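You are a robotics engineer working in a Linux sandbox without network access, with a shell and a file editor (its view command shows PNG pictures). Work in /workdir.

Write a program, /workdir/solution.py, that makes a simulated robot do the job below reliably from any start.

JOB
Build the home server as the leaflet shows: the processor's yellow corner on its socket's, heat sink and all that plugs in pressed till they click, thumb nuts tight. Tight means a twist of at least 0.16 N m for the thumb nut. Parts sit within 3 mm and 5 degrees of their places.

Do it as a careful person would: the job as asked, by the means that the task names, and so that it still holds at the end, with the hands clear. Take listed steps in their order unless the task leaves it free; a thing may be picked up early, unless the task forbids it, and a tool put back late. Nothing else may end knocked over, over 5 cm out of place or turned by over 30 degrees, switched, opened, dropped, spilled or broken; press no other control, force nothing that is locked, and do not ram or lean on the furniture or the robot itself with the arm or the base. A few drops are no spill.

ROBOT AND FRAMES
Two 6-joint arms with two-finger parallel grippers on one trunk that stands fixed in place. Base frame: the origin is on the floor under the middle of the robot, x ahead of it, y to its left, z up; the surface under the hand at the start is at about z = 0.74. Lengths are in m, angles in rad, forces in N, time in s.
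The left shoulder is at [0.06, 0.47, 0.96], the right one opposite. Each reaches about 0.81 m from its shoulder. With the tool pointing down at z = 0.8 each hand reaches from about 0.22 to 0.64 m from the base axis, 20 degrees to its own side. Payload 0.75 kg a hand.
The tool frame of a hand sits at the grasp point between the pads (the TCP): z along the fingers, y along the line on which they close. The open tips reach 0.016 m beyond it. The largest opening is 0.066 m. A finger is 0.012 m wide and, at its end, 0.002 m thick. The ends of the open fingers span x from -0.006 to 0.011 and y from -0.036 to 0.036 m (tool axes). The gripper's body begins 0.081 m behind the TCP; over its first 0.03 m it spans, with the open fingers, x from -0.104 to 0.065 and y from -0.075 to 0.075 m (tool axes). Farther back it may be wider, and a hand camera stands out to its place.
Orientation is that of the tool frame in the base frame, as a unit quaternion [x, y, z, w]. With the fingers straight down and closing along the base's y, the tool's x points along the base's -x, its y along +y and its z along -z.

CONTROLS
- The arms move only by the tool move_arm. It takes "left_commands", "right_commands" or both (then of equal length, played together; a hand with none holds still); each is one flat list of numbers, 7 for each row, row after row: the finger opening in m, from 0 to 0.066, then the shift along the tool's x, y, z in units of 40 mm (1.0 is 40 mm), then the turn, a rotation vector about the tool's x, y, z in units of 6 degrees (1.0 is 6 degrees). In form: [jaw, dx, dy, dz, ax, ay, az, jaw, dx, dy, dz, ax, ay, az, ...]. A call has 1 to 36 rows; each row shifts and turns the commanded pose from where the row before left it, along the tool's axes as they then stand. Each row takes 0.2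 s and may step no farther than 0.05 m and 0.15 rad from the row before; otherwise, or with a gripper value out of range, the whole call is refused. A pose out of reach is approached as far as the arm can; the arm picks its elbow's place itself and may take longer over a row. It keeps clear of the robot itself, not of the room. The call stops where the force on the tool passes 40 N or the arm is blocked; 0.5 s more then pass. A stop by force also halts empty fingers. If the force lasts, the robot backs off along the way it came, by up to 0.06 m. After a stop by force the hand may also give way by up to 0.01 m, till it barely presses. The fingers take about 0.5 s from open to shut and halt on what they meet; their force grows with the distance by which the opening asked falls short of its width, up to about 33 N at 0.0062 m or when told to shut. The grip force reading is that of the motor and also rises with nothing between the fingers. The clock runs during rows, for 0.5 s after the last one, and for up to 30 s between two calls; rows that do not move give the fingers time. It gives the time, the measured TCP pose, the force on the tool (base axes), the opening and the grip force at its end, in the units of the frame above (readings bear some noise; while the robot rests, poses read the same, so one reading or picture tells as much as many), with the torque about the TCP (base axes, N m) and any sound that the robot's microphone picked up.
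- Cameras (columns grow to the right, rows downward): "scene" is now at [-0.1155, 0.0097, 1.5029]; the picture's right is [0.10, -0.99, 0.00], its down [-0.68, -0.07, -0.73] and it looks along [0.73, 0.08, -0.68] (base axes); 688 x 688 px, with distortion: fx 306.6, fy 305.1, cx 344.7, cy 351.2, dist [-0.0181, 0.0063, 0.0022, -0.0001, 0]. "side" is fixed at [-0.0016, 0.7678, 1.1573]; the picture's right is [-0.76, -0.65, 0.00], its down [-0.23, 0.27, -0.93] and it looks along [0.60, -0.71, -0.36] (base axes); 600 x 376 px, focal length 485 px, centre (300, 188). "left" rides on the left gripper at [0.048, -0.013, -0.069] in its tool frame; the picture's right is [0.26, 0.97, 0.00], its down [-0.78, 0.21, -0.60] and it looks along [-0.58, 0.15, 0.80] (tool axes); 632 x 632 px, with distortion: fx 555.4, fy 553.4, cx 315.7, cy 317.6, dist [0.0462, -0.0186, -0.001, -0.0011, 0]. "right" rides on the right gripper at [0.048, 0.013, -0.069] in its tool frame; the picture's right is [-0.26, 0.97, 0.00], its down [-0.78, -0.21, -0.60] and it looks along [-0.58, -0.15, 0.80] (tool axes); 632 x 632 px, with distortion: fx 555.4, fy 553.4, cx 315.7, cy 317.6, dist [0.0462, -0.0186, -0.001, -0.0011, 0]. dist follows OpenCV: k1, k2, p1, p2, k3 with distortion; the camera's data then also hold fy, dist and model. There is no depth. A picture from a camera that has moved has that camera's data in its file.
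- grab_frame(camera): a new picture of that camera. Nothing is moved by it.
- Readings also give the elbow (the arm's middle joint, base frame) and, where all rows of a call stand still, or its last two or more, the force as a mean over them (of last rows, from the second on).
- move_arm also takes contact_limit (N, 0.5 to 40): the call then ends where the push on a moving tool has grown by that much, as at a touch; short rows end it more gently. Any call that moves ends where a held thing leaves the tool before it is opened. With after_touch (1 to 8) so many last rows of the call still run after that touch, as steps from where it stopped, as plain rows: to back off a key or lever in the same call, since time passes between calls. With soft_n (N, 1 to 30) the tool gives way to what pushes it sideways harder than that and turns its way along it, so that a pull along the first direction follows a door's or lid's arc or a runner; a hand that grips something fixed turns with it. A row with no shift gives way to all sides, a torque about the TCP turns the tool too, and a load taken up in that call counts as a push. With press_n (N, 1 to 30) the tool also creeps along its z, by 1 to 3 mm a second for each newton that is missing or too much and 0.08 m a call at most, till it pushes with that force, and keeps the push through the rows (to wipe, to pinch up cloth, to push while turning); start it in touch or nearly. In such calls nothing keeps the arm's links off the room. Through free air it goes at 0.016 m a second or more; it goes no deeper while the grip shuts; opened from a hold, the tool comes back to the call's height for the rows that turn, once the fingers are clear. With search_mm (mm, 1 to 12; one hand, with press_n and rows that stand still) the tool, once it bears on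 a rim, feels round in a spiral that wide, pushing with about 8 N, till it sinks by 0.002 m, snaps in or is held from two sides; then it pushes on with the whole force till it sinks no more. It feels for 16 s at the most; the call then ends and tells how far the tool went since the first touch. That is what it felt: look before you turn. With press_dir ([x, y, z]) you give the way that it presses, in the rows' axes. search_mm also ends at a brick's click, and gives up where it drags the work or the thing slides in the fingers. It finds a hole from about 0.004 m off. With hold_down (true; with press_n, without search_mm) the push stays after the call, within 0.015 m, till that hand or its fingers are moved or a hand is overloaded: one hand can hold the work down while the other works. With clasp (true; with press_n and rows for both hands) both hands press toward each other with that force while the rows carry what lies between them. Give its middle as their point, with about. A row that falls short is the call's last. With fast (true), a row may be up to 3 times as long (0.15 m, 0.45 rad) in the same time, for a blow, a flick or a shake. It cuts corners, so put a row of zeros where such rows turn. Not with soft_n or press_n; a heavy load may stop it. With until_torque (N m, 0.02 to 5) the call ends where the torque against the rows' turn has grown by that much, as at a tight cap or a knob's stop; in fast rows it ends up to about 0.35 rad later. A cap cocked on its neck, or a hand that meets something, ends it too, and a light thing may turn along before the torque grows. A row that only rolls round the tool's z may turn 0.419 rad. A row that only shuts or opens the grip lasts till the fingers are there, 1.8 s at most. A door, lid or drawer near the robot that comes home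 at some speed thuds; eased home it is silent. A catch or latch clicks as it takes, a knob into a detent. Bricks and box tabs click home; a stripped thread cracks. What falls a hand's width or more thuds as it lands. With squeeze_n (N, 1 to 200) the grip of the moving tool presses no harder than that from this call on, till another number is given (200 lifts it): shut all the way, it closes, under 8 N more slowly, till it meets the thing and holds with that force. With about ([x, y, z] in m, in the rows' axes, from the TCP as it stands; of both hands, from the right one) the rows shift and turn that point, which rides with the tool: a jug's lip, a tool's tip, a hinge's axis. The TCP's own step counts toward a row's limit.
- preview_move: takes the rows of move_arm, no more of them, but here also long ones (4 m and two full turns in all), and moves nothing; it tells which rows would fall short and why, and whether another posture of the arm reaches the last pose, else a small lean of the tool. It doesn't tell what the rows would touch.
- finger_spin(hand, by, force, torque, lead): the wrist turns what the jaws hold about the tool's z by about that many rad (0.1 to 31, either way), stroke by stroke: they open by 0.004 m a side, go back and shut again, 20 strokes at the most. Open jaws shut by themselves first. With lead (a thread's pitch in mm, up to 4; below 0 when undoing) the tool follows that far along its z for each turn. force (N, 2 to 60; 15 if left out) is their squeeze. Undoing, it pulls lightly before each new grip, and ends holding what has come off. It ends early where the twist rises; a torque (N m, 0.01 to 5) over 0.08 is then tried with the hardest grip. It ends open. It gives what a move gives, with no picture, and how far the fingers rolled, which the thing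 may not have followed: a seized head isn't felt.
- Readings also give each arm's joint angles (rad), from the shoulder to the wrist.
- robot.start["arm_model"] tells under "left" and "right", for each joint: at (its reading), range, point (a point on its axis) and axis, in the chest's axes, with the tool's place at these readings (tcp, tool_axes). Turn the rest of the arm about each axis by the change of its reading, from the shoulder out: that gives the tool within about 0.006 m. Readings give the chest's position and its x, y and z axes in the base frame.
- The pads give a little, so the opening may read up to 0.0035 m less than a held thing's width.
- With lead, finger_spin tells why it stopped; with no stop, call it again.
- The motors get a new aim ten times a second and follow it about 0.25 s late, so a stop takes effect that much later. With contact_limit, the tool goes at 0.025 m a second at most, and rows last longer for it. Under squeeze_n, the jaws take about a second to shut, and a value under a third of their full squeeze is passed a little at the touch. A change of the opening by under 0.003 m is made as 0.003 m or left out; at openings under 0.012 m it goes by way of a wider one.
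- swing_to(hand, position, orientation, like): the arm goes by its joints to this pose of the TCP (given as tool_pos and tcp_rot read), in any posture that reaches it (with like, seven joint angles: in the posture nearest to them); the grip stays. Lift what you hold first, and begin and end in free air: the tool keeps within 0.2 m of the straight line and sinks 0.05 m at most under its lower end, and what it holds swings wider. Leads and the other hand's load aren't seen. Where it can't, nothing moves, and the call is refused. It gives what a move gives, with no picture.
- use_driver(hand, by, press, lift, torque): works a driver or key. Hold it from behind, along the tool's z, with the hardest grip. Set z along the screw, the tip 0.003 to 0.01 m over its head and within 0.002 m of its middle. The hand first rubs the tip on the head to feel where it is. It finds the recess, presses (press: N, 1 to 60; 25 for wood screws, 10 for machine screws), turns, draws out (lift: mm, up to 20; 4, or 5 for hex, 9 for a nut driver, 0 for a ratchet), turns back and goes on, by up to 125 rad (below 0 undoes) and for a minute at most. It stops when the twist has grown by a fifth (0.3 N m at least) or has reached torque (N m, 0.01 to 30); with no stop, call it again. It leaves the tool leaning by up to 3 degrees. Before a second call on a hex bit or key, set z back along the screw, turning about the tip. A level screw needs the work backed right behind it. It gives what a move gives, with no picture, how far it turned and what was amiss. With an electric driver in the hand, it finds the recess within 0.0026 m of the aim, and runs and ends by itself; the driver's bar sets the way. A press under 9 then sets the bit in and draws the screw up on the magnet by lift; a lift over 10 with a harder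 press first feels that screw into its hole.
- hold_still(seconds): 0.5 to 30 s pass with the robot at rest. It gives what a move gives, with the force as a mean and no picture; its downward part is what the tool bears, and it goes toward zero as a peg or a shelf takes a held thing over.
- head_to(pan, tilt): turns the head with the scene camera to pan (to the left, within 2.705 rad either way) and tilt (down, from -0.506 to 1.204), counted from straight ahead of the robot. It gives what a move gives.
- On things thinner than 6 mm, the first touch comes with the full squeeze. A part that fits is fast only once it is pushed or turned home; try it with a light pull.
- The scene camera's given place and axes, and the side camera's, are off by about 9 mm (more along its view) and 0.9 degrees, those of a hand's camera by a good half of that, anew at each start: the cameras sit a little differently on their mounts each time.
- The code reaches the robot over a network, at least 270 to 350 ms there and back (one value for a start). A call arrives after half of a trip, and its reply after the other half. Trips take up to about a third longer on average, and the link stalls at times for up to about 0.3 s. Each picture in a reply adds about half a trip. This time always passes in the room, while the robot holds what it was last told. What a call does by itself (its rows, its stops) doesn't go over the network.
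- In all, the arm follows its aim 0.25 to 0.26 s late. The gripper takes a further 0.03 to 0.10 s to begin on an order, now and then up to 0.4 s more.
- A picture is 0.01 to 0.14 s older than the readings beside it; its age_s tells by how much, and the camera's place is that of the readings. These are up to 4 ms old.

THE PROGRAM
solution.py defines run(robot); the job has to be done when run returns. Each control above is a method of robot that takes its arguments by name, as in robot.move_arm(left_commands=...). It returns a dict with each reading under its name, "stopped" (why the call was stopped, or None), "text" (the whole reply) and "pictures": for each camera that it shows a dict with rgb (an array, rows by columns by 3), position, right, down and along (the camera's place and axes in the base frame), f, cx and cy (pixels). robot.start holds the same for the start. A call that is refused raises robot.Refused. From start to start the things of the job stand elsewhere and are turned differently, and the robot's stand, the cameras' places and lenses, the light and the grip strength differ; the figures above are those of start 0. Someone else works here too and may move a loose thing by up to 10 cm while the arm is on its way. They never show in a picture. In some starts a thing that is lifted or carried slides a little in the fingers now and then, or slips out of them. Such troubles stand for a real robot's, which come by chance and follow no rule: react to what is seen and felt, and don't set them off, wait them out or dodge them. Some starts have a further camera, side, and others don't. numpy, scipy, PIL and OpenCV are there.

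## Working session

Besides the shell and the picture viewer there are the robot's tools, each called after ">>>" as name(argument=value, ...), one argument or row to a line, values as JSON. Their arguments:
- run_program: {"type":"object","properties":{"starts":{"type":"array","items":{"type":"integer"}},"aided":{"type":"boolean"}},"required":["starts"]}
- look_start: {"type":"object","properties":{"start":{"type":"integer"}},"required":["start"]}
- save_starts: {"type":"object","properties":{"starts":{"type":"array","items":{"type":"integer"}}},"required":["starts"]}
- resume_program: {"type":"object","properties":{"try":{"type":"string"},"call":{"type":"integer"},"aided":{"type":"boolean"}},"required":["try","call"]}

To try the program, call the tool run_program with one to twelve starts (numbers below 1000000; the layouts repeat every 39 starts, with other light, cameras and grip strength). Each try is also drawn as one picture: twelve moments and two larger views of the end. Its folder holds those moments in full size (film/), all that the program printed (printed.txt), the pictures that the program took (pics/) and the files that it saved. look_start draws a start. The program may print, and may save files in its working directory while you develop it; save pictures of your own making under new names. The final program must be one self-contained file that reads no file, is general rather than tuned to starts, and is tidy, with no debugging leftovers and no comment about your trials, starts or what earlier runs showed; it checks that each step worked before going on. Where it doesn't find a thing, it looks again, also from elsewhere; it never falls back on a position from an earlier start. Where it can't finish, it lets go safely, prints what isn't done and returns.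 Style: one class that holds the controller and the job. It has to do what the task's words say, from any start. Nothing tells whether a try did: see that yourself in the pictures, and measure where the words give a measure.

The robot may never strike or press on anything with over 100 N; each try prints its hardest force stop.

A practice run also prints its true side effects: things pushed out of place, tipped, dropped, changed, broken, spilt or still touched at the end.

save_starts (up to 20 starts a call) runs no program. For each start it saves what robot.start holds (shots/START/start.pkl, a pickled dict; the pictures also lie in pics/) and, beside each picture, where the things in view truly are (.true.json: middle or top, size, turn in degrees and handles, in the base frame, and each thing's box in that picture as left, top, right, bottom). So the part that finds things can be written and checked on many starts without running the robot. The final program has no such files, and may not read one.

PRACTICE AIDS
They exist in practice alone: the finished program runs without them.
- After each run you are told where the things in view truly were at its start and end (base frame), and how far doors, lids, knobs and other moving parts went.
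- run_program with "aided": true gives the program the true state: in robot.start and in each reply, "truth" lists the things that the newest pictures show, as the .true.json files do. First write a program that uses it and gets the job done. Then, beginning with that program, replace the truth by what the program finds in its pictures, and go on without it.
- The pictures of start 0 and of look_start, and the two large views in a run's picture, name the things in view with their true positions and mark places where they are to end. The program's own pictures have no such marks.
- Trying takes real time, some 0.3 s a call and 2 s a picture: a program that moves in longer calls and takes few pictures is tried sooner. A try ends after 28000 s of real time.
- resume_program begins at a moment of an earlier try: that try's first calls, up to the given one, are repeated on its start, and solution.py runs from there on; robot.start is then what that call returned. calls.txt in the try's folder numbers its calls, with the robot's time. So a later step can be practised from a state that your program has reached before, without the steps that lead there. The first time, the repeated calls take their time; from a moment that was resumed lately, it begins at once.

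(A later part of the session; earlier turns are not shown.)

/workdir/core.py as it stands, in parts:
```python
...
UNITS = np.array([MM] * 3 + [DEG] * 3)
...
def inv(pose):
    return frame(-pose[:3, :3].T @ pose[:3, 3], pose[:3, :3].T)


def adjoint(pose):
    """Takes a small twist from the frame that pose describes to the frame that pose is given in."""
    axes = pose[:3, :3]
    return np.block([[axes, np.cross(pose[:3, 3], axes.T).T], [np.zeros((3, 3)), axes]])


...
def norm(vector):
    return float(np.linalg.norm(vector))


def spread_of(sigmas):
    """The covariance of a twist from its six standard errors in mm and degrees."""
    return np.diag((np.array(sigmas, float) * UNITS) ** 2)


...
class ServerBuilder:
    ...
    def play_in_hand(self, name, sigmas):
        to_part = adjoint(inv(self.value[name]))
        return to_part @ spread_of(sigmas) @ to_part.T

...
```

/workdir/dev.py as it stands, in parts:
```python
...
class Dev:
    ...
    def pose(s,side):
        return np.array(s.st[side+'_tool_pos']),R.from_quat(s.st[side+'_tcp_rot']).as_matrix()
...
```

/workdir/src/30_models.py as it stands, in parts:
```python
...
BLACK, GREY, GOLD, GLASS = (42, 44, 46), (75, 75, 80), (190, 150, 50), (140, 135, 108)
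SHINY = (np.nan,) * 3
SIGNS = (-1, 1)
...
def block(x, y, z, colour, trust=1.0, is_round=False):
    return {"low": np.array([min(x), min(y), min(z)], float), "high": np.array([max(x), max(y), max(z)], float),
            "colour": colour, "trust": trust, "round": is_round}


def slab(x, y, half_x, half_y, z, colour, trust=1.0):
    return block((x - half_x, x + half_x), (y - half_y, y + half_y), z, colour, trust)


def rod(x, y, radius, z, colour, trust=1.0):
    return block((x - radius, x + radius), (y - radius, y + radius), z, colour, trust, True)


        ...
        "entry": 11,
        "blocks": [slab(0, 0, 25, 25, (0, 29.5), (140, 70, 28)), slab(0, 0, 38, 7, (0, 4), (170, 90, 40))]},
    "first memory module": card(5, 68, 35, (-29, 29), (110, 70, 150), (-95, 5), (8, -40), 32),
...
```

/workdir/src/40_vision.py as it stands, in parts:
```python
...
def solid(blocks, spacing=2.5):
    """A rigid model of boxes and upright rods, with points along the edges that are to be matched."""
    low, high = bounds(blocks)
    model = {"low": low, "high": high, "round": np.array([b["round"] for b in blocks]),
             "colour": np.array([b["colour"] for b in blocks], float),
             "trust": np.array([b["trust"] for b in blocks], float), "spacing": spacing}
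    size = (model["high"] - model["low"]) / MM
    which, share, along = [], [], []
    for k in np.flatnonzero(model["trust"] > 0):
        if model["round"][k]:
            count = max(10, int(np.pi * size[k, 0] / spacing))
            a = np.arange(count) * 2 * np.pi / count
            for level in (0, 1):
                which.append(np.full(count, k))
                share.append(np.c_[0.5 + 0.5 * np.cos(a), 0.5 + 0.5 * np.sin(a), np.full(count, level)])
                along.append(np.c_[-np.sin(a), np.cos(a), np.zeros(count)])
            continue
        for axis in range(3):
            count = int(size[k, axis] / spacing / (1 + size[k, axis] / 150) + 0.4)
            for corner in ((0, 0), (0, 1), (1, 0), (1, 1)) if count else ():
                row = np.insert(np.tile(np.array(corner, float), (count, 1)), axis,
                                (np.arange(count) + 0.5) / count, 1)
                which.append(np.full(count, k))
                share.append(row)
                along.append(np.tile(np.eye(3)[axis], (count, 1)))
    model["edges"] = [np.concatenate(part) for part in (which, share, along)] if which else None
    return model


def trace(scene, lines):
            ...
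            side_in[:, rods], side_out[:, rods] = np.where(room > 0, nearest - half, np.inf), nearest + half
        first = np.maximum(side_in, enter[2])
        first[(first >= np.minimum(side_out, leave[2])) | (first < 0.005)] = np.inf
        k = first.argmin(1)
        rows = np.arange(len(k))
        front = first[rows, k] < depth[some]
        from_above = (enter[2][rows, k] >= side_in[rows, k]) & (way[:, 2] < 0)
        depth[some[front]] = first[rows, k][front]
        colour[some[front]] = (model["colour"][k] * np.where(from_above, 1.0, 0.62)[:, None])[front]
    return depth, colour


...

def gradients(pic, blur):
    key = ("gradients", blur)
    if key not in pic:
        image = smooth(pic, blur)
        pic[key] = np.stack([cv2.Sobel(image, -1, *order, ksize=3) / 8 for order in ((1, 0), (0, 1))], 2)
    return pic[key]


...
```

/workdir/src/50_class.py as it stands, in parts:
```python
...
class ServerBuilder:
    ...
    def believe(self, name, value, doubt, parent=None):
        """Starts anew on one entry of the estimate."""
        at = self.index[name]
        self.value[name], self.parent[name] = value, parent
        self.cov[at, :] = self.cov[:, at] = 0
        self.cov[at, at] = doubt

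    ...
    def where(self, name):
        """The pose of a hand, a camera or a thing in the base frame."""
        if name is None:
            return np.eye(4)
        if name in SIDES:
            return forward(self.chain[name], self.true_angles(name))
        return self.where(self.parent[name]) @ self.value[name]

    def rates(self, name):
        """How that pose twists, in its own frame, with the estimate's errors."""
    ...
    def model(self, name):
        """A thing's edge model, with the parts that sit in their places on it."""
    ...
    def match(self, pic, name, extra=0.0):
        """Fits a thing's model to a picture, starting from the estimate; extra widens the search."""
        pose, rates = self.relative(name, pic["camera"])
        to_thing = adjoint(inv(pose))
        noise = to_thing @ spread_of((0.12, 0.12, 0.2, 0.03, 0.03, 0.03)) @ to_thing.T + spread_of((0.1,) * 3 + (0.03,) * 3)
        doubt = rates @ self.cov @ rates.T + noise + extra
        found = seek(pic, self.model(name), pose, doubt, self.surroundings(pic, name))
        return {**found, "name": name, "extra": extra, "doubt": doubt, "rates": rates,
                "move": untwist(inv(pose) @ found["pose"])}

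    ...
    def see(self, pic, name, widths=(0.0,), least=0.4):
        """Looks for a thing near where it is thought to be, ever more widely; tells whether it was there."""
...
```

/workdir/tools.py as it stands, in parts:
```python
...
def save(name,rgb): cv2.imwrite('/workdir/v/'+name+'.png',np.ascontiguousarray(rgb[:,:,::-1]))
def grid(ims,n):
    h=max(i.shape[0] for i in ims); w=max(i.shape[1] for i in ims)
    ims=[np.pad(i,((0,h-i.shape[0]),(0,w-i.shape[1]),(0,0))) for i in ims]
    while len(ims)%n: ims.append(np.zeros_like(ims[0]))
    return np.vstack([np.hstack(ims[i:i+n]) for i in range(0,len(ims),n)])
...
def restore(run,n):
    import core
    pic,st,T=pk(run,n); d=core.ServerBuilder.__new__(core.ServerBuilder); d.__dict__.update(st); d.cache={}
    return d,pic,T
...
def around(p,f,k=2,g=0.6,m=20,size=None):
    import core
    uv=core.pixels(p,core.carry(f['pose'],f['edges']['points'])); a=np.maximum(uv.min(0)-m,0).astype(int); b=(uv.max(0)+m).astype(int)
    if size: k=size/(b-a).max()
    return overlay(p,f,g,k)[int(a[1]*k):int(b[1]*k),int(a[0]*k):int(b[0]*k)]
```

```bash
cd /workdir; cat src/60_parts.py devtail.py e3.py tools.py build.py lg.py; ls runs | tail -5
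```

```text
    # ------------------------------------------------------------ taking and fitting a part

    def seat(self, name, turn=0.0):
        return self.where("chassis") @ frame(np.array(PARTS[name]["seat"]) * MM, rot("z", turn))

    def merit(self, side, pose, rises, room):
        """How well the tool can go straight down to pose from these heights above it; below 0 if it cannot."""
        postures = [self.solve(side, raised(pose, rise)) for rise in rises]
        if any(angles is None for angles in postures):
            return -9.0
        ease = min(ease_of(self.chain[side], angles) for angles in postures)
        space = min(room(raised(pose, rise)) for rise in rises)
        return min(ease, 0.6) + min(space, 0.012) / 0.012 if space > 0.002 else space / 0.004 - 1.5

    def choose_grip(self, side, name):
        part = PARTS[name]
        points = self.obstacles(ignore=(name,))
        if part["kind"] == "processor":
            points = points[points[:, 2] > TABLE_Z + 0.027]
        entry = part["entry"] * MM
        options = []
        for grip, width, cost in grips_of(name):
            room = self.clearance(side, points, width + 0.009)
            merits = (self.merit(side, self.where(name) @ grip, (0, 0.02, 0.04), room),
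                      self.merit(side, self.seat(name) @ grip, (0, entry / 2, entry + 0.012), room))
            options.append((min(merits) + 0.2 * max(merits) - cost, min(merits), grip, width))
        return max(options, key=lambda option: option[0])[1:]

    def pick(self, side, name, grip, width):
        self.jaw[side] = width + 0.011
        above = PARTS[name]["size"][2] * MM - carry(grip, (0.003, 0, 0.016))[2]
        self.travel(side, raised(self.where(name) @ grip, above + 0.02))
        pic = self.look(side)
        self.see(pic, self.parent[name])
        self.see(pic, name)
        goal = self.where(name) @ grip
        self.settle(side, raised(goal, above + 0.006), within=2 * MM, height=4 * MM)
        fine = name == "processor"
        self.glide(side, raised(goal, fine * 0.003))
        self.settle(side, goal, within=1.5 * MM, height=0.7 * MM if fine else 2 * MM)
        self.set_jaw(side, 0)
        self.take(side, name, grip)
        self.glide(side, raised(self.where(side), 0.028), step=0.008)

    def take(self, side, name, grip):
        """Notes a part as held: the pads centre and square it, but leave it free to slide between them."""
        error = untwist(inv(self.where(side)) @ self.where(name) @ grip) * [1, 0, 1, 0, 1, 0]
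        self.believe(name, twist(error) @ inv(grip), 0, side)
        self.loosen(name, self.play_in_hand(name, (1, 0.3, 1, 0.4, 1, 0.6)))
        self.nested.discard(name)
        self.held[side] = name

    def play_in_hand(self, name, sigmas):
        to_part = adjoint(inv(self.value[name]))
        return to_part @ spread_of(sigmas) @ to_part.T

    def tool_for(self, name, rise, turn=0.0):
        """The tool's pose that has the held part this high over its seat."""
        return raised(self.seat(name, turn), rise) @ inv(self.value[name])

    def rise_of(self, name):
        return self.where(name)[2, 3] - self.seat(name)[2, 3]

    def line_up(self, side, name):
        entry, point = PARTS[name]["entry"] * MM, self.value[name][:3, 3]
        for rise, slide in ((0.006, 2), (0.004, 0.3)):
            pic = self.look(SIDES[1 - SIDES.index(side)])
            self.see(pic, "chassis")
            self.see(pic, name, [self.play_in_hand(name, (slide, 0.05, slide, 0.05, slide, 0.05))])
            pic = self.look(side)
            self.see(pic, "chassis")
            self.see(pic, name)
            self.settle(side, self.tool_for(name, entry + rise), point, within=rise / 4, height=2.5 * MM)

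    def push(self, side, name, force, wiggle=0.0):
        """Pushes a held part down its way, with a circling side force of wiggle (N) to free it."""
        forces = [np.array([wiggle * np.cos(a), wiggle * np.sin(a), -force]) for a in np.arange(9) * np.pi / 2]
        self.bear(side, self.tool_for(name, self.rise_of(name) - 0.002), self.value[name][:3, 3],
                  (forces if wiggle else []) + [-force * UP])

    def enter(self, side, name):
        entry = PARTS[name]["entry"] * MM
        self.bear(side, self.tool_for(name, entry - 0.004), self.value[name][:3, 3], [0 * UP], step=0.004)
        for force, wiggle in ((4, 0), (4, 2)):
            if self.rise_of(name) < max(entry - 0.003, 0.002):
                return True
            self.push(side, name, force, wiggle)
        return self.rise_of(name) < max(entry - 0.003, 0.002)

    def press_home(self, side, name):
        """Pushes a held part straight down, ever harder, till it clicks."""
        self.heard = ""
        for _ in range(4):
            if self.rise_of(name) > 0.009:
                self.bear(side, self.tool_for(name, max(self.rise_of(name) - 0.015, 0.004)), self.value[name][:3, 3], [-3 * UP])
        for force in (10, 18, 25, 30, 35):
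            self.push(side, name, force)
            if self.heard:
                break
        return bool(self.heard)

    def let_go(self, side, name, width):
        self.relax(side)
        self.set_jaw(side, width + 0.008)
        self.held[side] = None
        self.believe(name, frame(np.array(PARTS[name]["seat"]) * MM), spread_of((1, 1, 2, 1, 1, 1)), "chassis")
        self.glide(side, raised(self.where(side), 0.035))

import pickle, time, sys, traceback
sys.path.insert(0,'/workdir')
np.set_printoptions(suppress=True,precision=1,linewidth=200)
def mm(v): return np.array2string(np.asarray(v)/UNITS[:len(v)],precision=1,floatmode='fixed').replace('\n','')
class Spy:
    def __init__(s,r): s.r=r; s.start=r.start; s.Refused=r.Refused; s.n=0; s.truth=r.start.get('truth'); s.log=[]; s.t=0
    def __getattr__(s,k):
        f=getattr(s.r,k)
        def g(**a):
            s.n+=1; r=f(**a)
            if r.get('truth'): s.truth=r['truth']
            if 't' in r: s.t=r['t']
            s.last={x:y for x,y in r.items() if x not in('pictures','truth')}
            s.log.append((k,a,s.last))
            known=('stopped','text','t','truth','pictures','taken','chest position','chest axes','head pan, tilt','stops so far')
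            odd={x:y for x,y in r.items() if x not in known and not x.endswith(('_tool_pos','_tcp_rot','_force','_moment','_finger_gap','_joint angles','_elbow','mean force')) and 'joints allow' not in x}
            if odd or r.get('stopped'): print('   !call',s.n,k,r.get('stopped') and r['stopped'][:110],odd)
            return r
        return g
class Dev(ServerBuilder):
    verbose=True; keep=True
    def __init__(s,robot):
        s.np=0; s.t0=time.time(); s.pic=None
        if 'RESUME' in globals():
            s.robot=Spy(robot); st,n,s.robot.start=pickle.load(open(RESUME,'rb')); s.__dict__.update(st); s.robot.n=n; s.cache={}; s.note(robot.start)
        else: super().__init__(Spy(robot))
    def mark(s,tag=''):
        pickle.dump((s.state(),s.robot.n,{k:v for k,v in s.robot.start.items() if k!='pictures'}),open('c%03d.pkl'%s.robot.n,'wb')); s.say('MARK',tag)
    def say(s,*a): print('[%d t%.0f r%.0f]'%(s.robot.n,s.robot.t,time.time()-s.t0),*a)
    def state(s): return {k:v for k,v in s.__dict__.items() if k not in('robot','cache','pic','t0')}
    def look(s,camera):
        pic=super().look(camera); s.np+=1; pic['n']=s.np
        pic['show']=(255*(pic['rgb']/255.)**0.65).astype(np.uint8)
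        if s.keep: pickle.dump(({k:v for k,v in pic.items() if k not in('show',)},s.state(),s.robot.truth),open('p%03d.pkl'%s.np,'wb'))
        cv2.imwrite('o%03d.jpg'%s.np,pic['show'][:,:,::-1])
        return pic
    def match(s,pic,name,extra=0.0):
        f=super().match(pic,name,extra)
        if s.verbose: s.say(' pic',pic['n'],pic['camera'][:5],name,'share %.2f count %d'%(f['share'],f['count']),'move',mm(f['move']),'sd',mm(np.sqrt(np.diag(np.linalg.inv(np.linalg.inv(f['doubt'])+f['info'])))))
        if 'edges' in f:
            for (u,v),h in zip(pixels(pic,carry(f['pose'],f['edges']['points'])),f['hit']): cv2.circle(pic['show'],(int(u*16),int(v*16)),12,(0,255,255) if h>0.4 else (255,0,0),-1,cv2.LINE_AA,4)
            cv2.imwrite('o%03d.jpg'%pic['n'],pic['show'][:,:,::-1])
        return f
    def settle(s,side,goal,*a,**k):
        n=s.robot.n; e=apart(goal,s.where(side)); r=super().settle(side,goal,*a,**k)
        if s.verbose: s.say(' settle',s.robot.n-n,mm(e),'->',mm(apart(goal,s.where(side))))
        return r
    def bear(s,side,pose,point,force,**k):
        r=super().bear(side,pose,point,force,**k); force=force[0]
        if s.verbose: s.say(' bear',np.asarray(force),'F',np.array(r.get(side+'_mean force')),'M',r[side+'_moment'],s.rel(s.held[side]) if s.held[side] else mm(apart(s.where(side),pose)))
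        return r
    def travel(s,side,goal):
        t=time.time(); r=super().travel(side,goal)
        if s.risk>0.15: s.say(' TRAVEL risk %.2f'%s.risk)
        return r
    def true(s,name,truth=None):
        return [t for t in (truth or s.robot.start['truth']) if t['name']==name]
    def cheat(s):
        T=s.robot.start['truth']; c=s.true('server chassis')[0]; flat=spread_of((6,6,1.5,0.05,0.05,2))
        s.believe('chassis',lying(*c['centre'][:2],c['yaw']*DEG),flat)
        c=s.true('processor')[0]; s.believe('parts tray',lying(*c['centre'][:2],c['yaw']*DEG)@frame((-0.085,-0.005,0)),flat)
        P=np.array(sorted([t['centre'][:2] for t in s.true('spacer tube')],key=lambda p:-p[1]))
        c=s.true('clear cover')[0]
        s.believe('cover tray',lying(*c['centre'][:2],(wrap(c['yaw']*DEG+np.pi/2,np.pi)-np.pi/2))@frame((0,0.04,0)),flat)
        for n,p in PARTS.items():
            s.believe(n,frame(np.array(p['home'])*MM),spread_of((.4,.4,.2,.2,.2,.4)),p['on'])
            if n!='clear cover': s.nested.add(n)
    def calib(s):
        for side in SIDES:
            sd=np.sqrt(np.diag(s.cov)); print(side,'joints',s.value[side+' joints']/DEG,'sd',np.round(sd[s.index[side+' joints']]/DEG,2).tolist(),'eye',mm(s.value[side+' camera'][:3,3]),'sd',mm(sd[s.index[side+' camera']]))
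    def end(s): pickle.dump(s.robot.log,open('log.pkl','wb')); s.say('end')
def run(robot):
    d=Dev(robot)
    try: experiment(d)
    except Exception: traceback.print_exc(file=sys.stdout)
    d.end()
def _rel(s,name): return mm(untwist(inv(s.seat(name))@s.where(name)))
Dev.rel=_rel
def _st(s,side,tag,name=None): s.say(tag,'F',s.force[side],'gap %.1f'%(s.gap[side]*1000),s.rel(name) if name else '')
Dev.st=_st
def _warm(d,right=True):
    d.cheat()
    for side,y in(('right',-0.36),('left',0.36)): d.travel(side,frame((0.36,y,1.05),DOWN))
    for side,views in (('right',[('cover tray',0.33,60,0),('cover tray',0.25,-60,0),('cover tray',0.25,20,35),('chassis',0.25,60,20)]),
                       ('left',[('parts tray',0.33,-20,0),('parts tray',0.25,80,0),('parts tray',0.25,-110,0),('parts tray',0.25,-30,35),('chassis',0.28,-45,5)])):
        for name,dist,h,t in views:
            if d.vantage(side,d.where(name)[:3,3]+UP*0.03,dist,h*DEG,t*DEG): d.see(d.look(side),name)
        d.learn_friction(side); print(d.slack[side]*1000)
        d.travel(side,frame((0.36,0.36*(1 if side=='left' else -1),1.05),DOWN))
    d.calib()
Dev.warm=_warm
def _truth(s,name):
    T=s.robot.truth or []; ch=[t for t in T if t['name']=='server chassis']
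    key={'first memory module':'memory module','second memory module':'memory module'}.get(name,name)
    for t in T:
        if t['name']==key or (key.startswith(t['name'])): print('   truth',t['name'],t['centre'],t['yaw'],t['tilt'],'in chassis',mm(carry(inv(lying(*ch[0]['centre'][:2],ch[0]['yaw']*DEG)),t['centre'])) if ch else '')
Dev.tr=_truth
def experiment(d):
    if 'RESUME' not in globals():
        d.warm()
        d.vantage('right',d.where('chassis')[:3,3]+UP*0.05,0.30,70*DEG,35*DEG)
    side='left'
    for name in list(PARTS)[:11]:
        if name in d.fitted: continue
        d.mark(name)
        m,grip,w=d.choose_grip(side,name); d.say('==',name,'merit %.2f'%m,'grip',mm(grip[:3,3]),grip[:3,2],grip[:3,0])
        if m<-5: continue
        d.pick(side,name,grip,w); d.st(side,'picked')
        if d.gap[side]<0.001: break
        d.travel(side,d.tool_for(name,PARTS[name]['entry']*MM+0.014))
        for k in range(3):
            d.line_up(side,name); d.st(side,'lined',name)
            if d.enter(side,name): break
            d.say('NOT IN'); d.glide(side,d.tool_for(name,PARTS[name]['entry']*MM+0.012))
        else: break
        if name!='processor': ok=d.press_home(side,name)
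        d.let_go(side,name,w); d.st(side,'left',name)
        for c in('right',):
            p=d.look(c); d.see(p,'chassis'); d.see(p,name); d.st(side,'seen',name)
        d.tr(name)
        d.fitted.add(name); d.nested.add(name)
    d.mark('done'); print(d.slack['left']*1000)
import numpy as np, cv2, json, pickle, glob, os
def load(png):
    p=json.load(open(png[:-4]+'.json'))
    p['rgb']=cv2.imread(png)[:,:,::-1].copy()
    return p
def camT(p):
    Rm=np.c_[p['right'],p['down'],p['along']]
    u,_,vt=np.linalg.svd(Rm)
    T=np.eye(4); T[:3,:3]=u@vt; T[:3,3]=p['position']; return T
def proj(p,P,T=None):
    T=camT(p) if T is None else T
    Q=(np.asarray(P,float)-T[:3,3])@T[:3,:3]
    x=Q[...,0]/Q[...,2]; y=Q[...,1]/Q[...,2]
    k1,k2,p1,p2,k3=p.get('dist',[0]*5)
    r2=x*x+y*y; s=1+r2*(k1+r2*(k2+r2*k3))
    xd=x*s+2*p1*x*y+p2*(r2+2*x*x); yd=y*s+p1*(r2+2*y*y)+2*p2*x*y
    return np.stack([p['f']*xd+p['cx'],p.get('fy',p['f'])*yd+p['cy']],-1)
def rays(p,uv):
    K=np.array([[p['f'],0,p['cx']],[0,p.get('fy',p['f']),p['cy']],[0,0,1]])
    n=cv2.undistortPoints(np.asarray(uv,float).reshape(-1,1,2),K,np.array(p.get('dist',[0]*5),float)).reshape(-1,2)
    return np.c_[n,np.ones(len(n))]
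def onplane(p,uv,z,T=None):
    T=camT(p) if T is None else T
    d=rays(p,uv)@T[:3,:3].T
    return T[:3,3]+d*((z-T[2,3])/d[:,2])[:,None]
def top(p,z,x0,x1,y0,y1,res,T=None):
    xs=np.arange(x1,x0,-res); ys=np.arange(y1,y0,-res)
    X,Y=np.meshgrid(xs,ys,indexing='ij')
    uv=proj(p,np.stack([X,Y,np.full_like(X,z)],-1),T).astype(np.float32)
    return cv2.remap(p['rgb'],uv[...,0],uv[...,1],cv2.INTER_CUBIC)
def save(name,rgb): cv2.imwrite('/workdir/v/'+name+'.png',np.ascontiguousarray(rgb[:,:,::-1]))
def grid(ims,n):
    h=max(i.shape[0] for i in ims); w=max(i.shape[1] for i in ims)
    ims=[np.pad(i,((0,h-i.shape[0]),(0,w-i.shape[1]),(0,0))) for i in ims]
    while len(ims)%n: ims.append(np.zeros_like(ims[0]))
    return np.vstack([np.hstack(ims[i:i+n]) for i in range(0,len(ims),n)])
def pk(run,n): return pickle.load(open(glob.glob(f'/workdir/runs/{run:03d}_*/p{n:03d}.pkl')[0],'rb'))
def lab(im,t):
    im=im.copy(); cv2.putText(im,str(t),(5,22),0,0.7,(255,255,0),2); return im
def bright(im,g=0.7): return (255*(im/255.)**g).astype(np.uint8)
def crop(im,x,y,w,h,k,g=0.5):
    c=cv2.resize(bright(im[y:y+h,x:x+w],g),None,fx=k,fy=k,interpolation=cv2.INTER_CUBIC)
    for u in range((x+19)//20*20,x+w,20): cv2.putText(c,str(u),(int((u-x+.5)*k),10),0,0.35,(255,255,0)); cv2.line(c,(int((u-x+.5)*k),0),(int((u-x+.5)*k),14),(255,255,0))
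    for v in range((y+19)//20*20,y+h,20): cv2.putText(c,str(v),(0,int((v-y+.5)*k)),0,0.35,(255,255,0)); cv2.line(c,(0,int((v-y+.5)*k)),(14,int((v-y+.5)*k)),(255,255,0))
    return c
def plan(p,T,z,x0,x1,y0,y1,res=0.25,g=0.6,step=10):
    """view of plane z (mm, body frame; T = camera in body) with a mm grid"""
    xs=np.arange(x0,x1,res); ys=np.arange(y1,y0,-res)
    X,Y=np.meshgrid(xs,ys)
    uv=proj(p,np.stack([X,Y,np.full_like(X,z)],-1)/1000,T).astype(np.float32)
    im=bright(cv2.remap(p['rgb'],uv[...,0],uv[...,1],cv2.INTER_CUBIC),g)
    for x in range(int(np.ceil(x0/step))*step,int(x1),step):
        u=int(round((x-x0)/res)); cv2.putText(im,str(x),(u-8,10),0,0.33,(255,255,0))
        for y in range(int(np.ceil(y0/step))*step,int(y1),step):
            v=int(round((y1-y)/res)); cv2.drawMarker(im,(u,v),(255,0,0),0,3)
    for y in range(int(np.ceil(y0/step))*step,int(y1),step): cv2.putText(im,str(y),(0,int(round((y1-y)/res))+3),0,0.33,(255,255,0))
    return im
def restore(run,n):
    import core
    pic,st,T=pk(run,n); d=core.ServerBuilder.__new__(core.ServerBuilder); d.__dict__.update(st); d.cache={}
    return d,pic,T
def scatter(sets,title='',w=520,h=380):
    im=np.full((h,w,3),255,np.uint8); X=np.concatenate([s[0] for s in sets]); Y=np.concatenate([s[1] for s in sets])
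    x0,x1,y0,y1=X.min(),X.max()+1e-9,Y.min(),Y.max()+1e-9
    px=lambda x:int(45+(x-x0)/(x1-x0)*(w-60)); py=lambda y:int(h-25-(y-y0)/(y1-y0)*(h-50))
    for v in np.linspace(x0,x1,6): cv2.line(im,(px(v),0),(px(v),h),(220,)*3); cv2.putText(im,'%.3g'%v,(px(v)-15,h-8),0,0.4,(0,0,0))
    for v in np.linspace(y0,y1,6): cv2.line(im,(0,py(v)),(w,py(v)),(220,)*3); cv2.putText(im,'%.3g'%v,(2,py(v)),0,0.4,(0,0,0))
    for xs,ys,c in sets:
        for x,y in zip(xs,ys): cv2.circle(im,(px(x),py(y)),3,c,-1)
    cv2.putText(im,title,(w//2,15),0,0.5,(0,0,0)); return im
def overlay(p,f,g=0.6,k=1):
    import core
    im=cv2.resize(bright(p['rgb'],g),None,fx=k,fy=k,interpolation=cv2.INTER_CUBIC)
    if 'edges' in f:
        for (u,v),h in zip((core.pixels(p,core.carry(f['pose'],f['edges']['points']))+0.5)*k-0.5,f['hit']): cv2.circle(im,(int(u*16),int(v*16)),14,(0,255,255) if h>0.4 else (255,0,0),-1,cv2.LINE_AA,4)
    return im
def around(p,f,k=2,g=0.6,m=20,size=None):
    import core
    uv=core.pixels(p,core.carry(f['pose'],f['edges']['points'])); a=np.maximum(uv.min(0)-m,0).astype(int); b=(uv.max(0)+m).astype(int)
    if size: k=size/(b-a).max()
    return overlay(p,f,g,k)[int(a[1]*k):int(b[1]*k),int(a[0]*k):int(b[0]*k)]
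import sys,glob
s=''.join(open(f).read() for f in sorted(glob.glob('/workdir/src/*.py')))
open('/workdir/core.py','w').write(s)
if len(sys.argv)>1 and sys.argv[1]!='final':
    s+='\n\n'+open('/workdir/devtail.py').read()+'\n\n'+open('/workdir/'+sys.argv[1]).read()
if len(sys.argv)>2: s+='\nRESUME=%r\n'%glob.glob('/workdir/runs/%03d_*/c%03d.pkl'%(int(sys.argv[2]),int(sys.argv[3])))[0]
if len(sys.argv)>1: open('/workdir/solution.py','w').write(s); compile(s,'solution.py','exec')
import sys,pickle,glob
from core import *
np.set_printoptions(suppress=True,precision=1,linewidth=200)
run,a0,a1=map(int,sys.argv[1:4]); side=sys.argv[4] if len(sys.argv)>4 else 'left'
log=pickle.load(open(glob.glob('runs/%03d_*/log.pkl'%run)[0],'rb'))
off=int(sys.argv[5]) if len(sys.argv)>5 else 0
for i in range(a0,a1+1):
    k,a,r=log[i-1-off]
    if k=='grab_frame': print(i,k,a); continue
    rows=np.reshape(a.get(side+'_commands',[]),(-1,7))
    print(i,k,len(rows),'t',r['t'],np.array(r[side+'_tool_pos'])*1000,'F',r[side+'_force'],'gap',r[side+'_finger_gap'],r['stopped'])
    if len(sys.argv)>6:
        T=frame(pr[side+'_tool_pos'],Rotation.from_quat(pr[side+'_tcp_rot']).as_matrix()) if 'pr' in dir() else np.eye(4)
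        for row in rows: T=T@twist(row[1:]*([0.04]*3+[6*DEG]*3)); print('      ',T[:3,3]*1000,'%.0f'%(yaw_of(T)/DEG))
    pr=r
009_start7
010_start7
011_start7
012_start7
013_start7
```

View /workdir/start0/pics/000_scene.png

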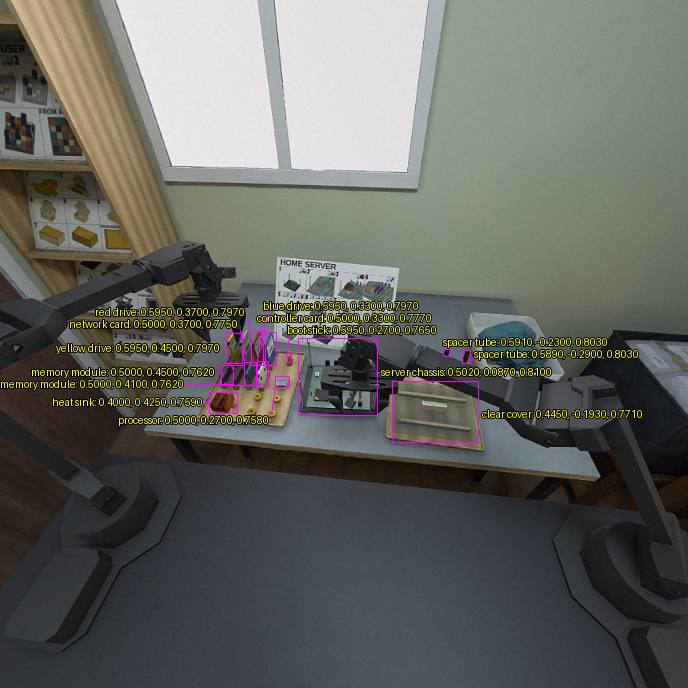

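```bash
cd /workdir; ls runs/013_start7 runs/013_start7/film | head -80; cut -c1-190 runs/013_start7/printed.txt | tail -50
```

```text
runs/013_start7:
c031.pkl
c055.pkl
c096.pkl
calls.txt
film
film.png
log.pkl
o001.jpg
o002.jpg
o003.jpg
o004.jpg
o005.jpg
o006.jpg
o007.jpg
o008.jpg
o009.jpg
o010.jpg
o011.jpg
o012.jpg
o013.jpg
o014.jpg
o015.jpg
o016.jpg
o017.jpg
o018.jpg
o019.jpg
o020.jpg
o021.jpg
o022.jpg
o023.jpg
o024.jpg
o025.jpg
o026.jpg
o027.jpg
o028.jpg
p001.pkl
p002.pkl
p003.pkl
p004.pkl
p005.pkl
p006.pkl
p007.pkl
p008.pkl
p009.pkl
p010.pkl
p011.pkl
p012.pkl
p013.pkl
p014.pkl
p015.pkl
p016.pkl
p017.pkl
p018.pkl
p019.pkl
p020.pkl
p021.pkl
p022.pkl
p023.pkl
p024.pkl
p025.pkl
p026.pkl
p027.pkl
p028.pkl
pics
printed.txt
solution.py

runs/013_start7/film:
00_0s.png
01_15s.png
02_31s.png
03_46s.png
04_59s.png
05_82s.png
06_95s.png
07_113s.png
08_132s.png
09_152s.png
10_179s.png
[61 t132 r66]  settle 0 [-1.0 -0.3 -1.0  0.0  0.3  0.3] -> [-1.0 -0.3 -1.0  0.0  0.3  0.3]
[63 t136 r68] picked F [ -1.2  -0.7 -10.3] gap 49.7 
[65 t144 r73]  pic 17 right chassis share 0.70 count 418 move [ 0.3 -0.0  0.1 -0.0 -0.0 -0.1] sd [0.1 0.1 0.1 0.0 0.0 0.0]
[65 t144 r73]  pic 17 right heat sink share 0.55 count 84 move [ 3.8 -2.5  3.6 -0.2 -0.8 -0.2] sd [0.6 0.3 0.4 0.3 0.2 0.3]
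[66 t144 r74]  pic 18 left  chassis share 0.77 count 259 move [ 0.3 -1.1 -0.3 -0.1  0.1 -0.1] sd [0.1 0.0 0.1 0.0 0.0 0.0]
[66 t144 r74]  pic 18 left  heat sink share 0.47 count 60 move [-0.4 -0.6  0.8  0.4 -0.0  0.2] sd [0.1 0.1 0.1 0.2 0.1 0.1]
[67 t147 r75]  settle 1 [ 4.6  4.7 -2.3  0.6 -0.6  0.2] -> [ 0.8 -0.2  0.5 -0.6  0.6  0.2]
[68 t147 r76]  pic 19 right chassis share 0.70 count 414 move [ 0.4 -0.1 -0.0 -0.0 -0.0 -0.1] sd [0.1 0.1 0.1 0.0 0.0 0.0]
[68 t147 r76]  pic 19 right heat sink share 0.53 count 81 move [ 0.4 -0.6 -0.6 -0.2 -0.1 -0.1] sd [0.4 0.2 0.3 0.2 0.2 0.1]
[69 t147 r77]  pic 20 left  chassis share 0.83 count 282 move [ 0.1 -0.4 -0.2 -0.1  0.1 -0.1] sd [0.1 0.0 0.1 0.0 0.0 0.0]
[69 t147 r77]  pic 20 left  heat sink share 0.37 count 47 move [-0.4 -0.1  0.4 -0.0  0.1  0.1] sd [0.1 0.1 0.1 0.2 0.1 0.1]
[69 t147 r77]  settle 0 [ 1.0 -0.0 -0.9 -0.6  0.5  0.2] -> [ 1.0 -0.0 -0.9 -0.6  0.5  0.2]
[69 t147 r77] lined F [0.2 0.2 0.9] gap 49.7 [-0.4 -0.7 15.9  0.6  0.4 -0.2]
[70 t150 r78]  bear [0. 0. 0.] F [-7.1  7.2 10.2] M [0.16, 0.14, -0.09] [-1.0 -0.6 13.9  0.6  0.6 -0.3]
[71 t152 r79]  bear [-0. -0. -4.] F [-0.3  0.4 10.7] M [0.1, 0.23, -0.18] [-0.9 -0.5 13.9  0.6  0.6 -0.2]
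[72 t156 r82]  bear [ 2.  0. -4.] F [ 1.5 -2.  10.4] M [0.26, 0.32, 0.0] [-0.1  0.1 13.9  0.7  0.4  0.0]
[72 t156 r82] NOT IN
[74 t157 r83]  pic 21 right chassis share 0.72 count 438 move [ 0.2 -0.1  0.2 -0.0  0.0 -0.1] sd [0.1 0.1 0.1 0.0 0.0 0.0]
[74 t157 r84]  pic 21 right heat sink share 0.44 count 68 move [ 1.0 -0.7  0.2  0.0 -0.3  0.0] sd [0.6 0.3 0.4 0.2 0.3 0.1]
[75 t157 r85]  pic 22 left  chassis share 0.75 count 233 move [ 0.3 -0.5 -0.1 -0.1  0.1 -0.1] sd [0.1 0.0 0.1 0.0 0.0 0.0]
[75 t157 r85]  pic 22 left  heat sink share 0.46 count 60 move [-1.4  0.1 -0.0 -0.0  0.8 -0.0] sd [0.1 0.1 0.1 0.1 0.1 0.1]
[76 t161 r86]  settle 1 [-3.9  0.3 -9.4  0.0  0.5 -0.3] -> [-1.0 -0.6  0.6 -0.4 -0.6 -0.2]
[77 t161 r87]  pic 23 right chassis share 0.70 count 424 move [ 0.2  0.0 -0.1 -0.0 -0.0 -0.1] sd [0.1 0.1 0.1 0.0 0.0 0.0]
[77 t161 r87]  pic 23 right heat sink share 0.51 count 79 move [ 0.8 -0.3 -0.2 -0.1 -0.6 -0.1] sd [0.4 0.2 0.3 0.1 0.2 0.1]
[78 t161 r88]  pic 24 left  chassis share 0.80 count 272 move [ 0.3 -0.1  0.2 -0.0 -0.0 -0.1] sd [0.1 0.0 0.1 0.0 0.0 0.0]
[78 t161 r88]  pic 24 left  heat sink share 0.41 count 53 move [-0.3 -0.1  0.5  0.0 -0.0 -0.0] sd [0.1 0.0 0.1 0.1 0.1 0.1]
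[78 t161 r88]  settle 0 [-1.0 -0.4 -1.5  0.3 -0.6 -0.2] -> [-1.0 -0.4 -1.5  0.3 -0.6 -0.2]
[78 t161 r88] lined F [-7.   5.6 -0.2] gap 49.7 [-0.1  0.8 16.5 -0.6 -0.1  0.2]
[79 t164 r90]  bear [0. 0. 0.] F [-8.6  8.5 10.7] M [0.48, 0.29, 0.08] [-0.2  1.0 13.9 -0.7 -0.1  0.2]
[80 t165 r90]  bear [-0. -0. -4.] F [-8.3  7.9  7.4] M [-0.03, 0.08, 0.0] [ 0.0  0.9 14.0 -0.9 -0.3 -0.2]
[81 t170 r93]  bear [ 2.  0. -4.] F [-6.4  5.3  7. ] M [-0.12, -0.02, 0.05] [ 1.5  1.8 14.0 -1.2 -0.6 -0.1]
[81 t170 r93] NOT IN
[83 t171 r95]  pic 25 right chassis share 0.72 count 436 move [ 0.2  0.0  0.0  0.0 -0.0  0.0] sd [0.1 0.1 0.1 0.0 0.0 0.0]
[83 t171 r95]  pic 25 right heat sink share 0.43 count 65 move [ 0.4 -0.5 -0.2 -0.1  0.5 -0.1] sd [0.6 0.3 0.4 0.1 0.3 0.1]
[84 t171 r97]  pic 26 left  chassis share 0.77 count 257 move [ 0.1 -0.3 -0.2 -0.1  0.0 -0.0] sd [0.1 0.0 0.1 0.0 0.0 0.0]
[84 t171 r97]  pic 26 left  heat sink share 0.42 count 55 move [-0.8  0.3  1.8 -0.0 -0.1 -0.1] sd [0.1 0.0 0.1 0.1 0.1 0.1]
[86 t176 r98]  settle 2 [-2.8 -0.8 -6.1 -0.4 -0.3  0.2] -> [ 1.2  0.1 -0.6  0.8 -0.3  0.2]
[87 t176 r99]  pic 27 right chassis share 0.73 count 429 move [ 0.1  0.1  0.0  0.0 -0.0 -0.0] sd [0.1 0.1 0.1 0.0 0.0 0.0]
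[87 t176 r99]  pic 27 right heat sink share 0.53 count 82 move [ 0.7 -0.4 -0.9 -0.0  0.0 -0.0] sd [0.4 0.2 0.3 0.1 0.2 0.1]
[88 t176 r100]  pic 28 left  chassis share 0.80 count 271 move [ 0.1 -0.2 -0.4 -0.0  0.0 -0.0] sd [0.1 0.0 0.1 0.0 0.0 0.0]
[88 t176 r100]  pic 28 left  heat sink share 0.36 count 47 move [-0.3 -0.0 -0.4  0.0 -0.1 -0.0] sd [0.1 0.1 0.1 0.1 0.1 0.1]
[92 t183 r103]  settle 4 [ 1.2  0.5 -2.4  0.7 -0.3  0.2] -> [-0.7 -0.2 -3.2  0.5  0.3 -0.2]
[92 t183 r103] lined F [ 6.7 -5.4 -6.9] gap 49.7 [ 0.2  0.9 18.2  0.2 -0.6  0.2]
[93 t186 r105]  bear [0. 0. 0.] F [-8.  10.4 12.4] M [-0.26, 0.02, -0.1] [ 2.3  1.5 14.4  0.3 -0.9  0.2]
[94 t187 r105]  bear [-0. -0. -4.] F [-3.7  5.4  9.5] M [-0.32, -0.04, -0.15] [ 2.3  1.5 14.4  0.5 -0.7  0.3]
[95 t191 r108]  bear [ 2.  0. -4.] F [ 0.3  0.6 11.1] M [0.06, 0.24, -0.12] [ 1.7  1.3 14.3  0.4 -0.5  0.3]
[95 t191 r108] NOT IN
[96 t193 r109] MARK done
[11.  34.2 12.   4.   0.   8. ]
[96 t193 r109] end
```

```bash
cd /workdir; python3 -c "
from tools import *
ims=[cv2.imread('runs/013_start7/o%03d.jpg'%n)[:,:,::-1] for n in (16,17,18,28)]
save('a',grid(ims,2))"
```

```text
(no output)
```

View /workdir/v/a.png

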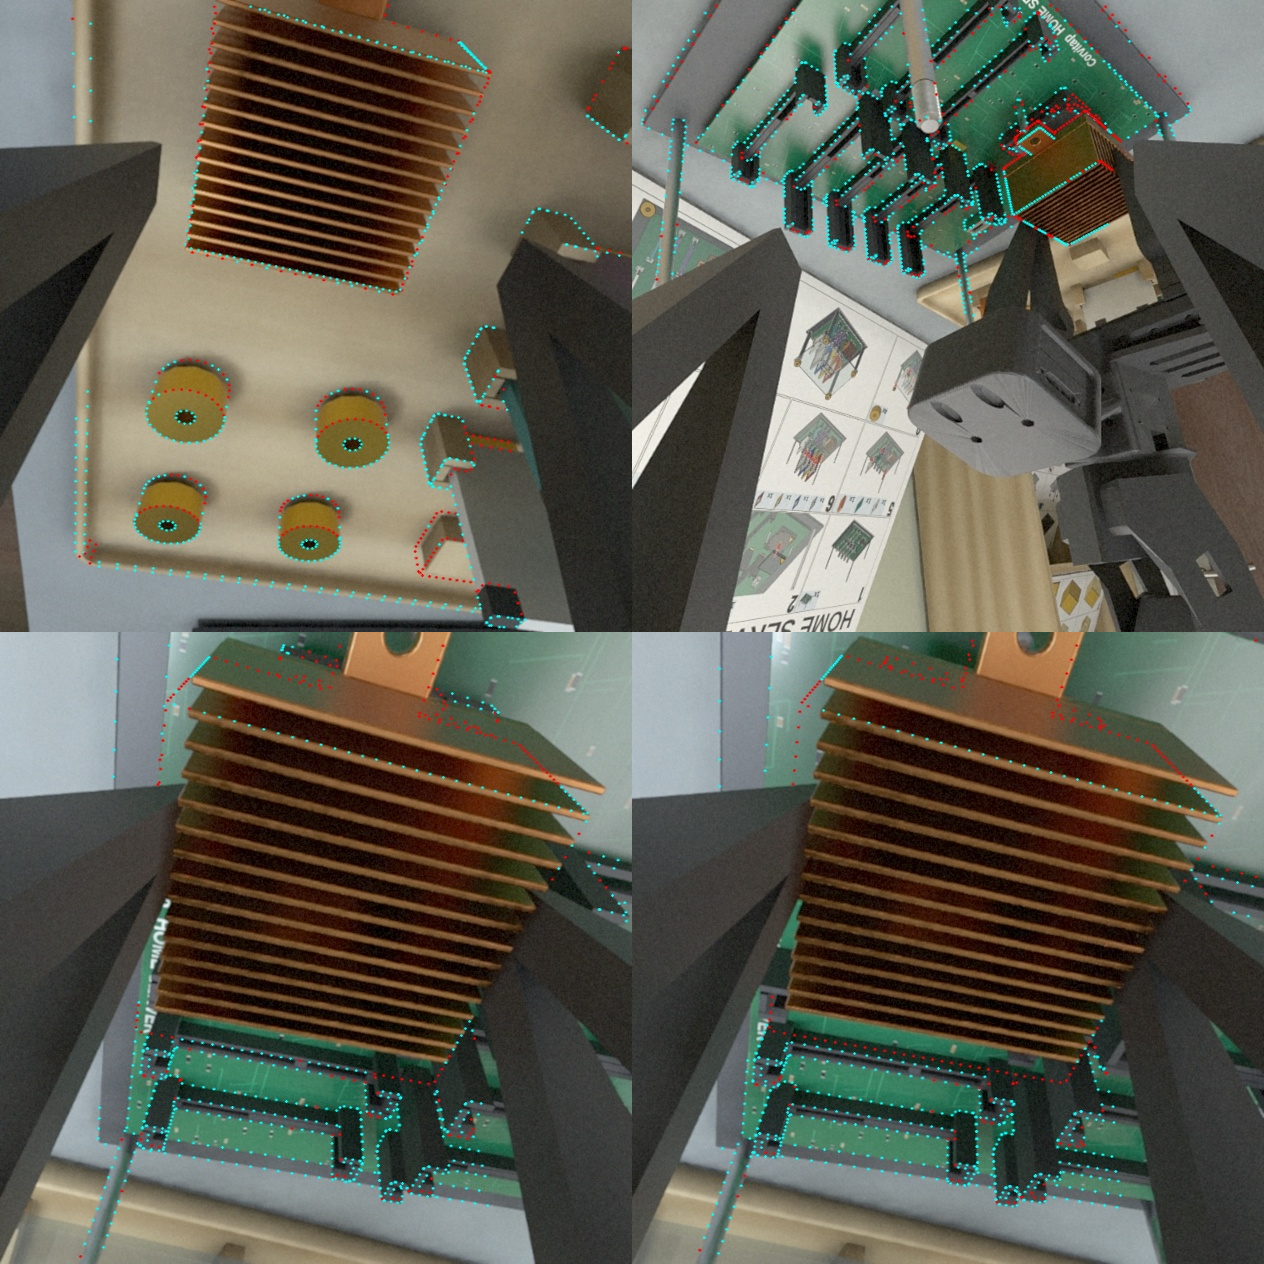

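```bash
cd /workdir; python3 - <<'E'
import re
def sub(f,a,b,n=1):
    s=open(f).read(); assert s.count(a)>=1,(f,a); open(f,'w').write(s.replace(a,b) if n==0 else s.replace(a,b,n))
f='src/30_models.py'
sub(f,'''            "colour": colour, "trust": trust, "round": is_round}''','''            "colour": colour, "trust": trust, "round": is_round, "shade": 0.62}''')
sub(f,'''        "blocks": [slab(0, 0, 25, 25, (0, 29.5), (140, 70, 28)), slab(0, 0, 38, 7, (0, 4), (170, 90, 40))]},''',
'''        "blocks": [slab(0, 0, 25, 25, (0, 6), (50, 20, 10)), slab(0, 0, 38, 7, (0, 4), COPPER, 2),
                   *(rod(s * 32, 0, 3.5, (3, 4.05), (70, 70, 45), 2) for s in SIGNS),
                   *({**slab(3.5 * k, 0, 0.5, 25, (6, 30), COPPER, 1 if abs(k) == 7 else 0.15), "shade": 0.3}
                     for k in range(-7, 8))]},''')
sub(f,'SHINY = (np.nan,) * 3','COPPER, SHINY = (195, 120, 60), (np.nan,) * 3')
f='src/40_vision.py'
sub(f,'''             "trust": np.array([b["trust"] for b in blocks], float), "spacing": spacing}''','''             "trust": np.array([b["trust"] for b in blocks], float), "shade": np.array([b["shade"] for b in blocks]),
             "spacing": spacing}''')
sub(f,'np.where(from_above, 1.0, 0.62)','np.where(from_above, 1.0, model["shade"][k])')
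sub(f,'''def gradients(pic, blur):''','''def misfit(pic, model, pose):
    """The covariance of the errors that all edges of a fit share, however many they are."""
    distance, size = norm(pose[:3, 3]), (model["high"].max(0) - model["low"].min(0)).max()
    pixel, sight = distance / pic["f"], pose[:3, :3].T @ pose[:3, 3]
    noise = spread_of((0.1,) * 3 + (0.03,) * 3) + np.diag([0.3 * pixel] * 3 + [0.8 * pixel / size] * 3) ** 2
    noise[:3, :3] += np.outer(sight, sight) * (0.6 * pixel / size) ** 2
    return noise


def gradients(pic, blur):''')
f='src/50_class.py'
sub(f,'''        to_thing = adjoint(inv(pose))
        noise = to_thing @ spread_of((0.12, 0.12, 0.2, 0.03, 0.03, 0.03)) @ to_thing.T + spread_of((0.1,) * 3 + (0.03,) * 3)
        doubt = rates @ self.cov @ rates.T + noise + extra
''','''        doubt = rates @ self.cov @ rates.T + misfit(pic, self.model(name), pose) + extra
''')
E
python3 build.py; cat > t2.py <<'E'
from tools import *; from core import *; import time
np.set_printoptions(suppress=True,precision=1,linewidth=200)
ims=[]
for n in (16,17,18):
    d,p,T=restore(13,n)
    if n==18:
        d0,_,_=restore(13,17); d.value['heat sink']=d0.value['heat sink']; d.believe('heat sink',d.value['heat sink'],d0.cov[d.index['heat sink'],d.index['heat sink']],'left')
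    d.see(p,'chassis' if n>16 else 'parts tray')
    for ex in (0, d.play_in_hand('heat sink',(4,.1,4,.1,4,.1))):
        t=time.time(); f=d.match(p,'heat sink',ex); print(n,'%.2f %d'%(f['share'],f['count']),f['move']/UNITS,'%.2f'%(time.time()-t)); ims.append(around(p,f,size=500))
save('a',grid(ims,3))
E
python3 t2.py
```

```text
16 0.76 187 [-0.  -0.2 -0.1 -0.3 -0.  -0.1] 0.28
16 0.75 187 [-0.  -0.3 -0.1 -0.5  0.  -0.2] 0.59
17 0.49 124 [ 3.7 -2.5  3.3 -0.4 -0.8 -0.2] 0.15
17 0.50 126 [ 5.4 -3.3  4.4 -0.5 -1.2 -0. ] 0.34
18 0.68 210 [-0.   0.2  0.2 -0.6 -0.9 -0.3] 0.41
18 0.67 209 [-0.   0.2  0.2 -0.6 -0.9 -0.3] 0.49
```

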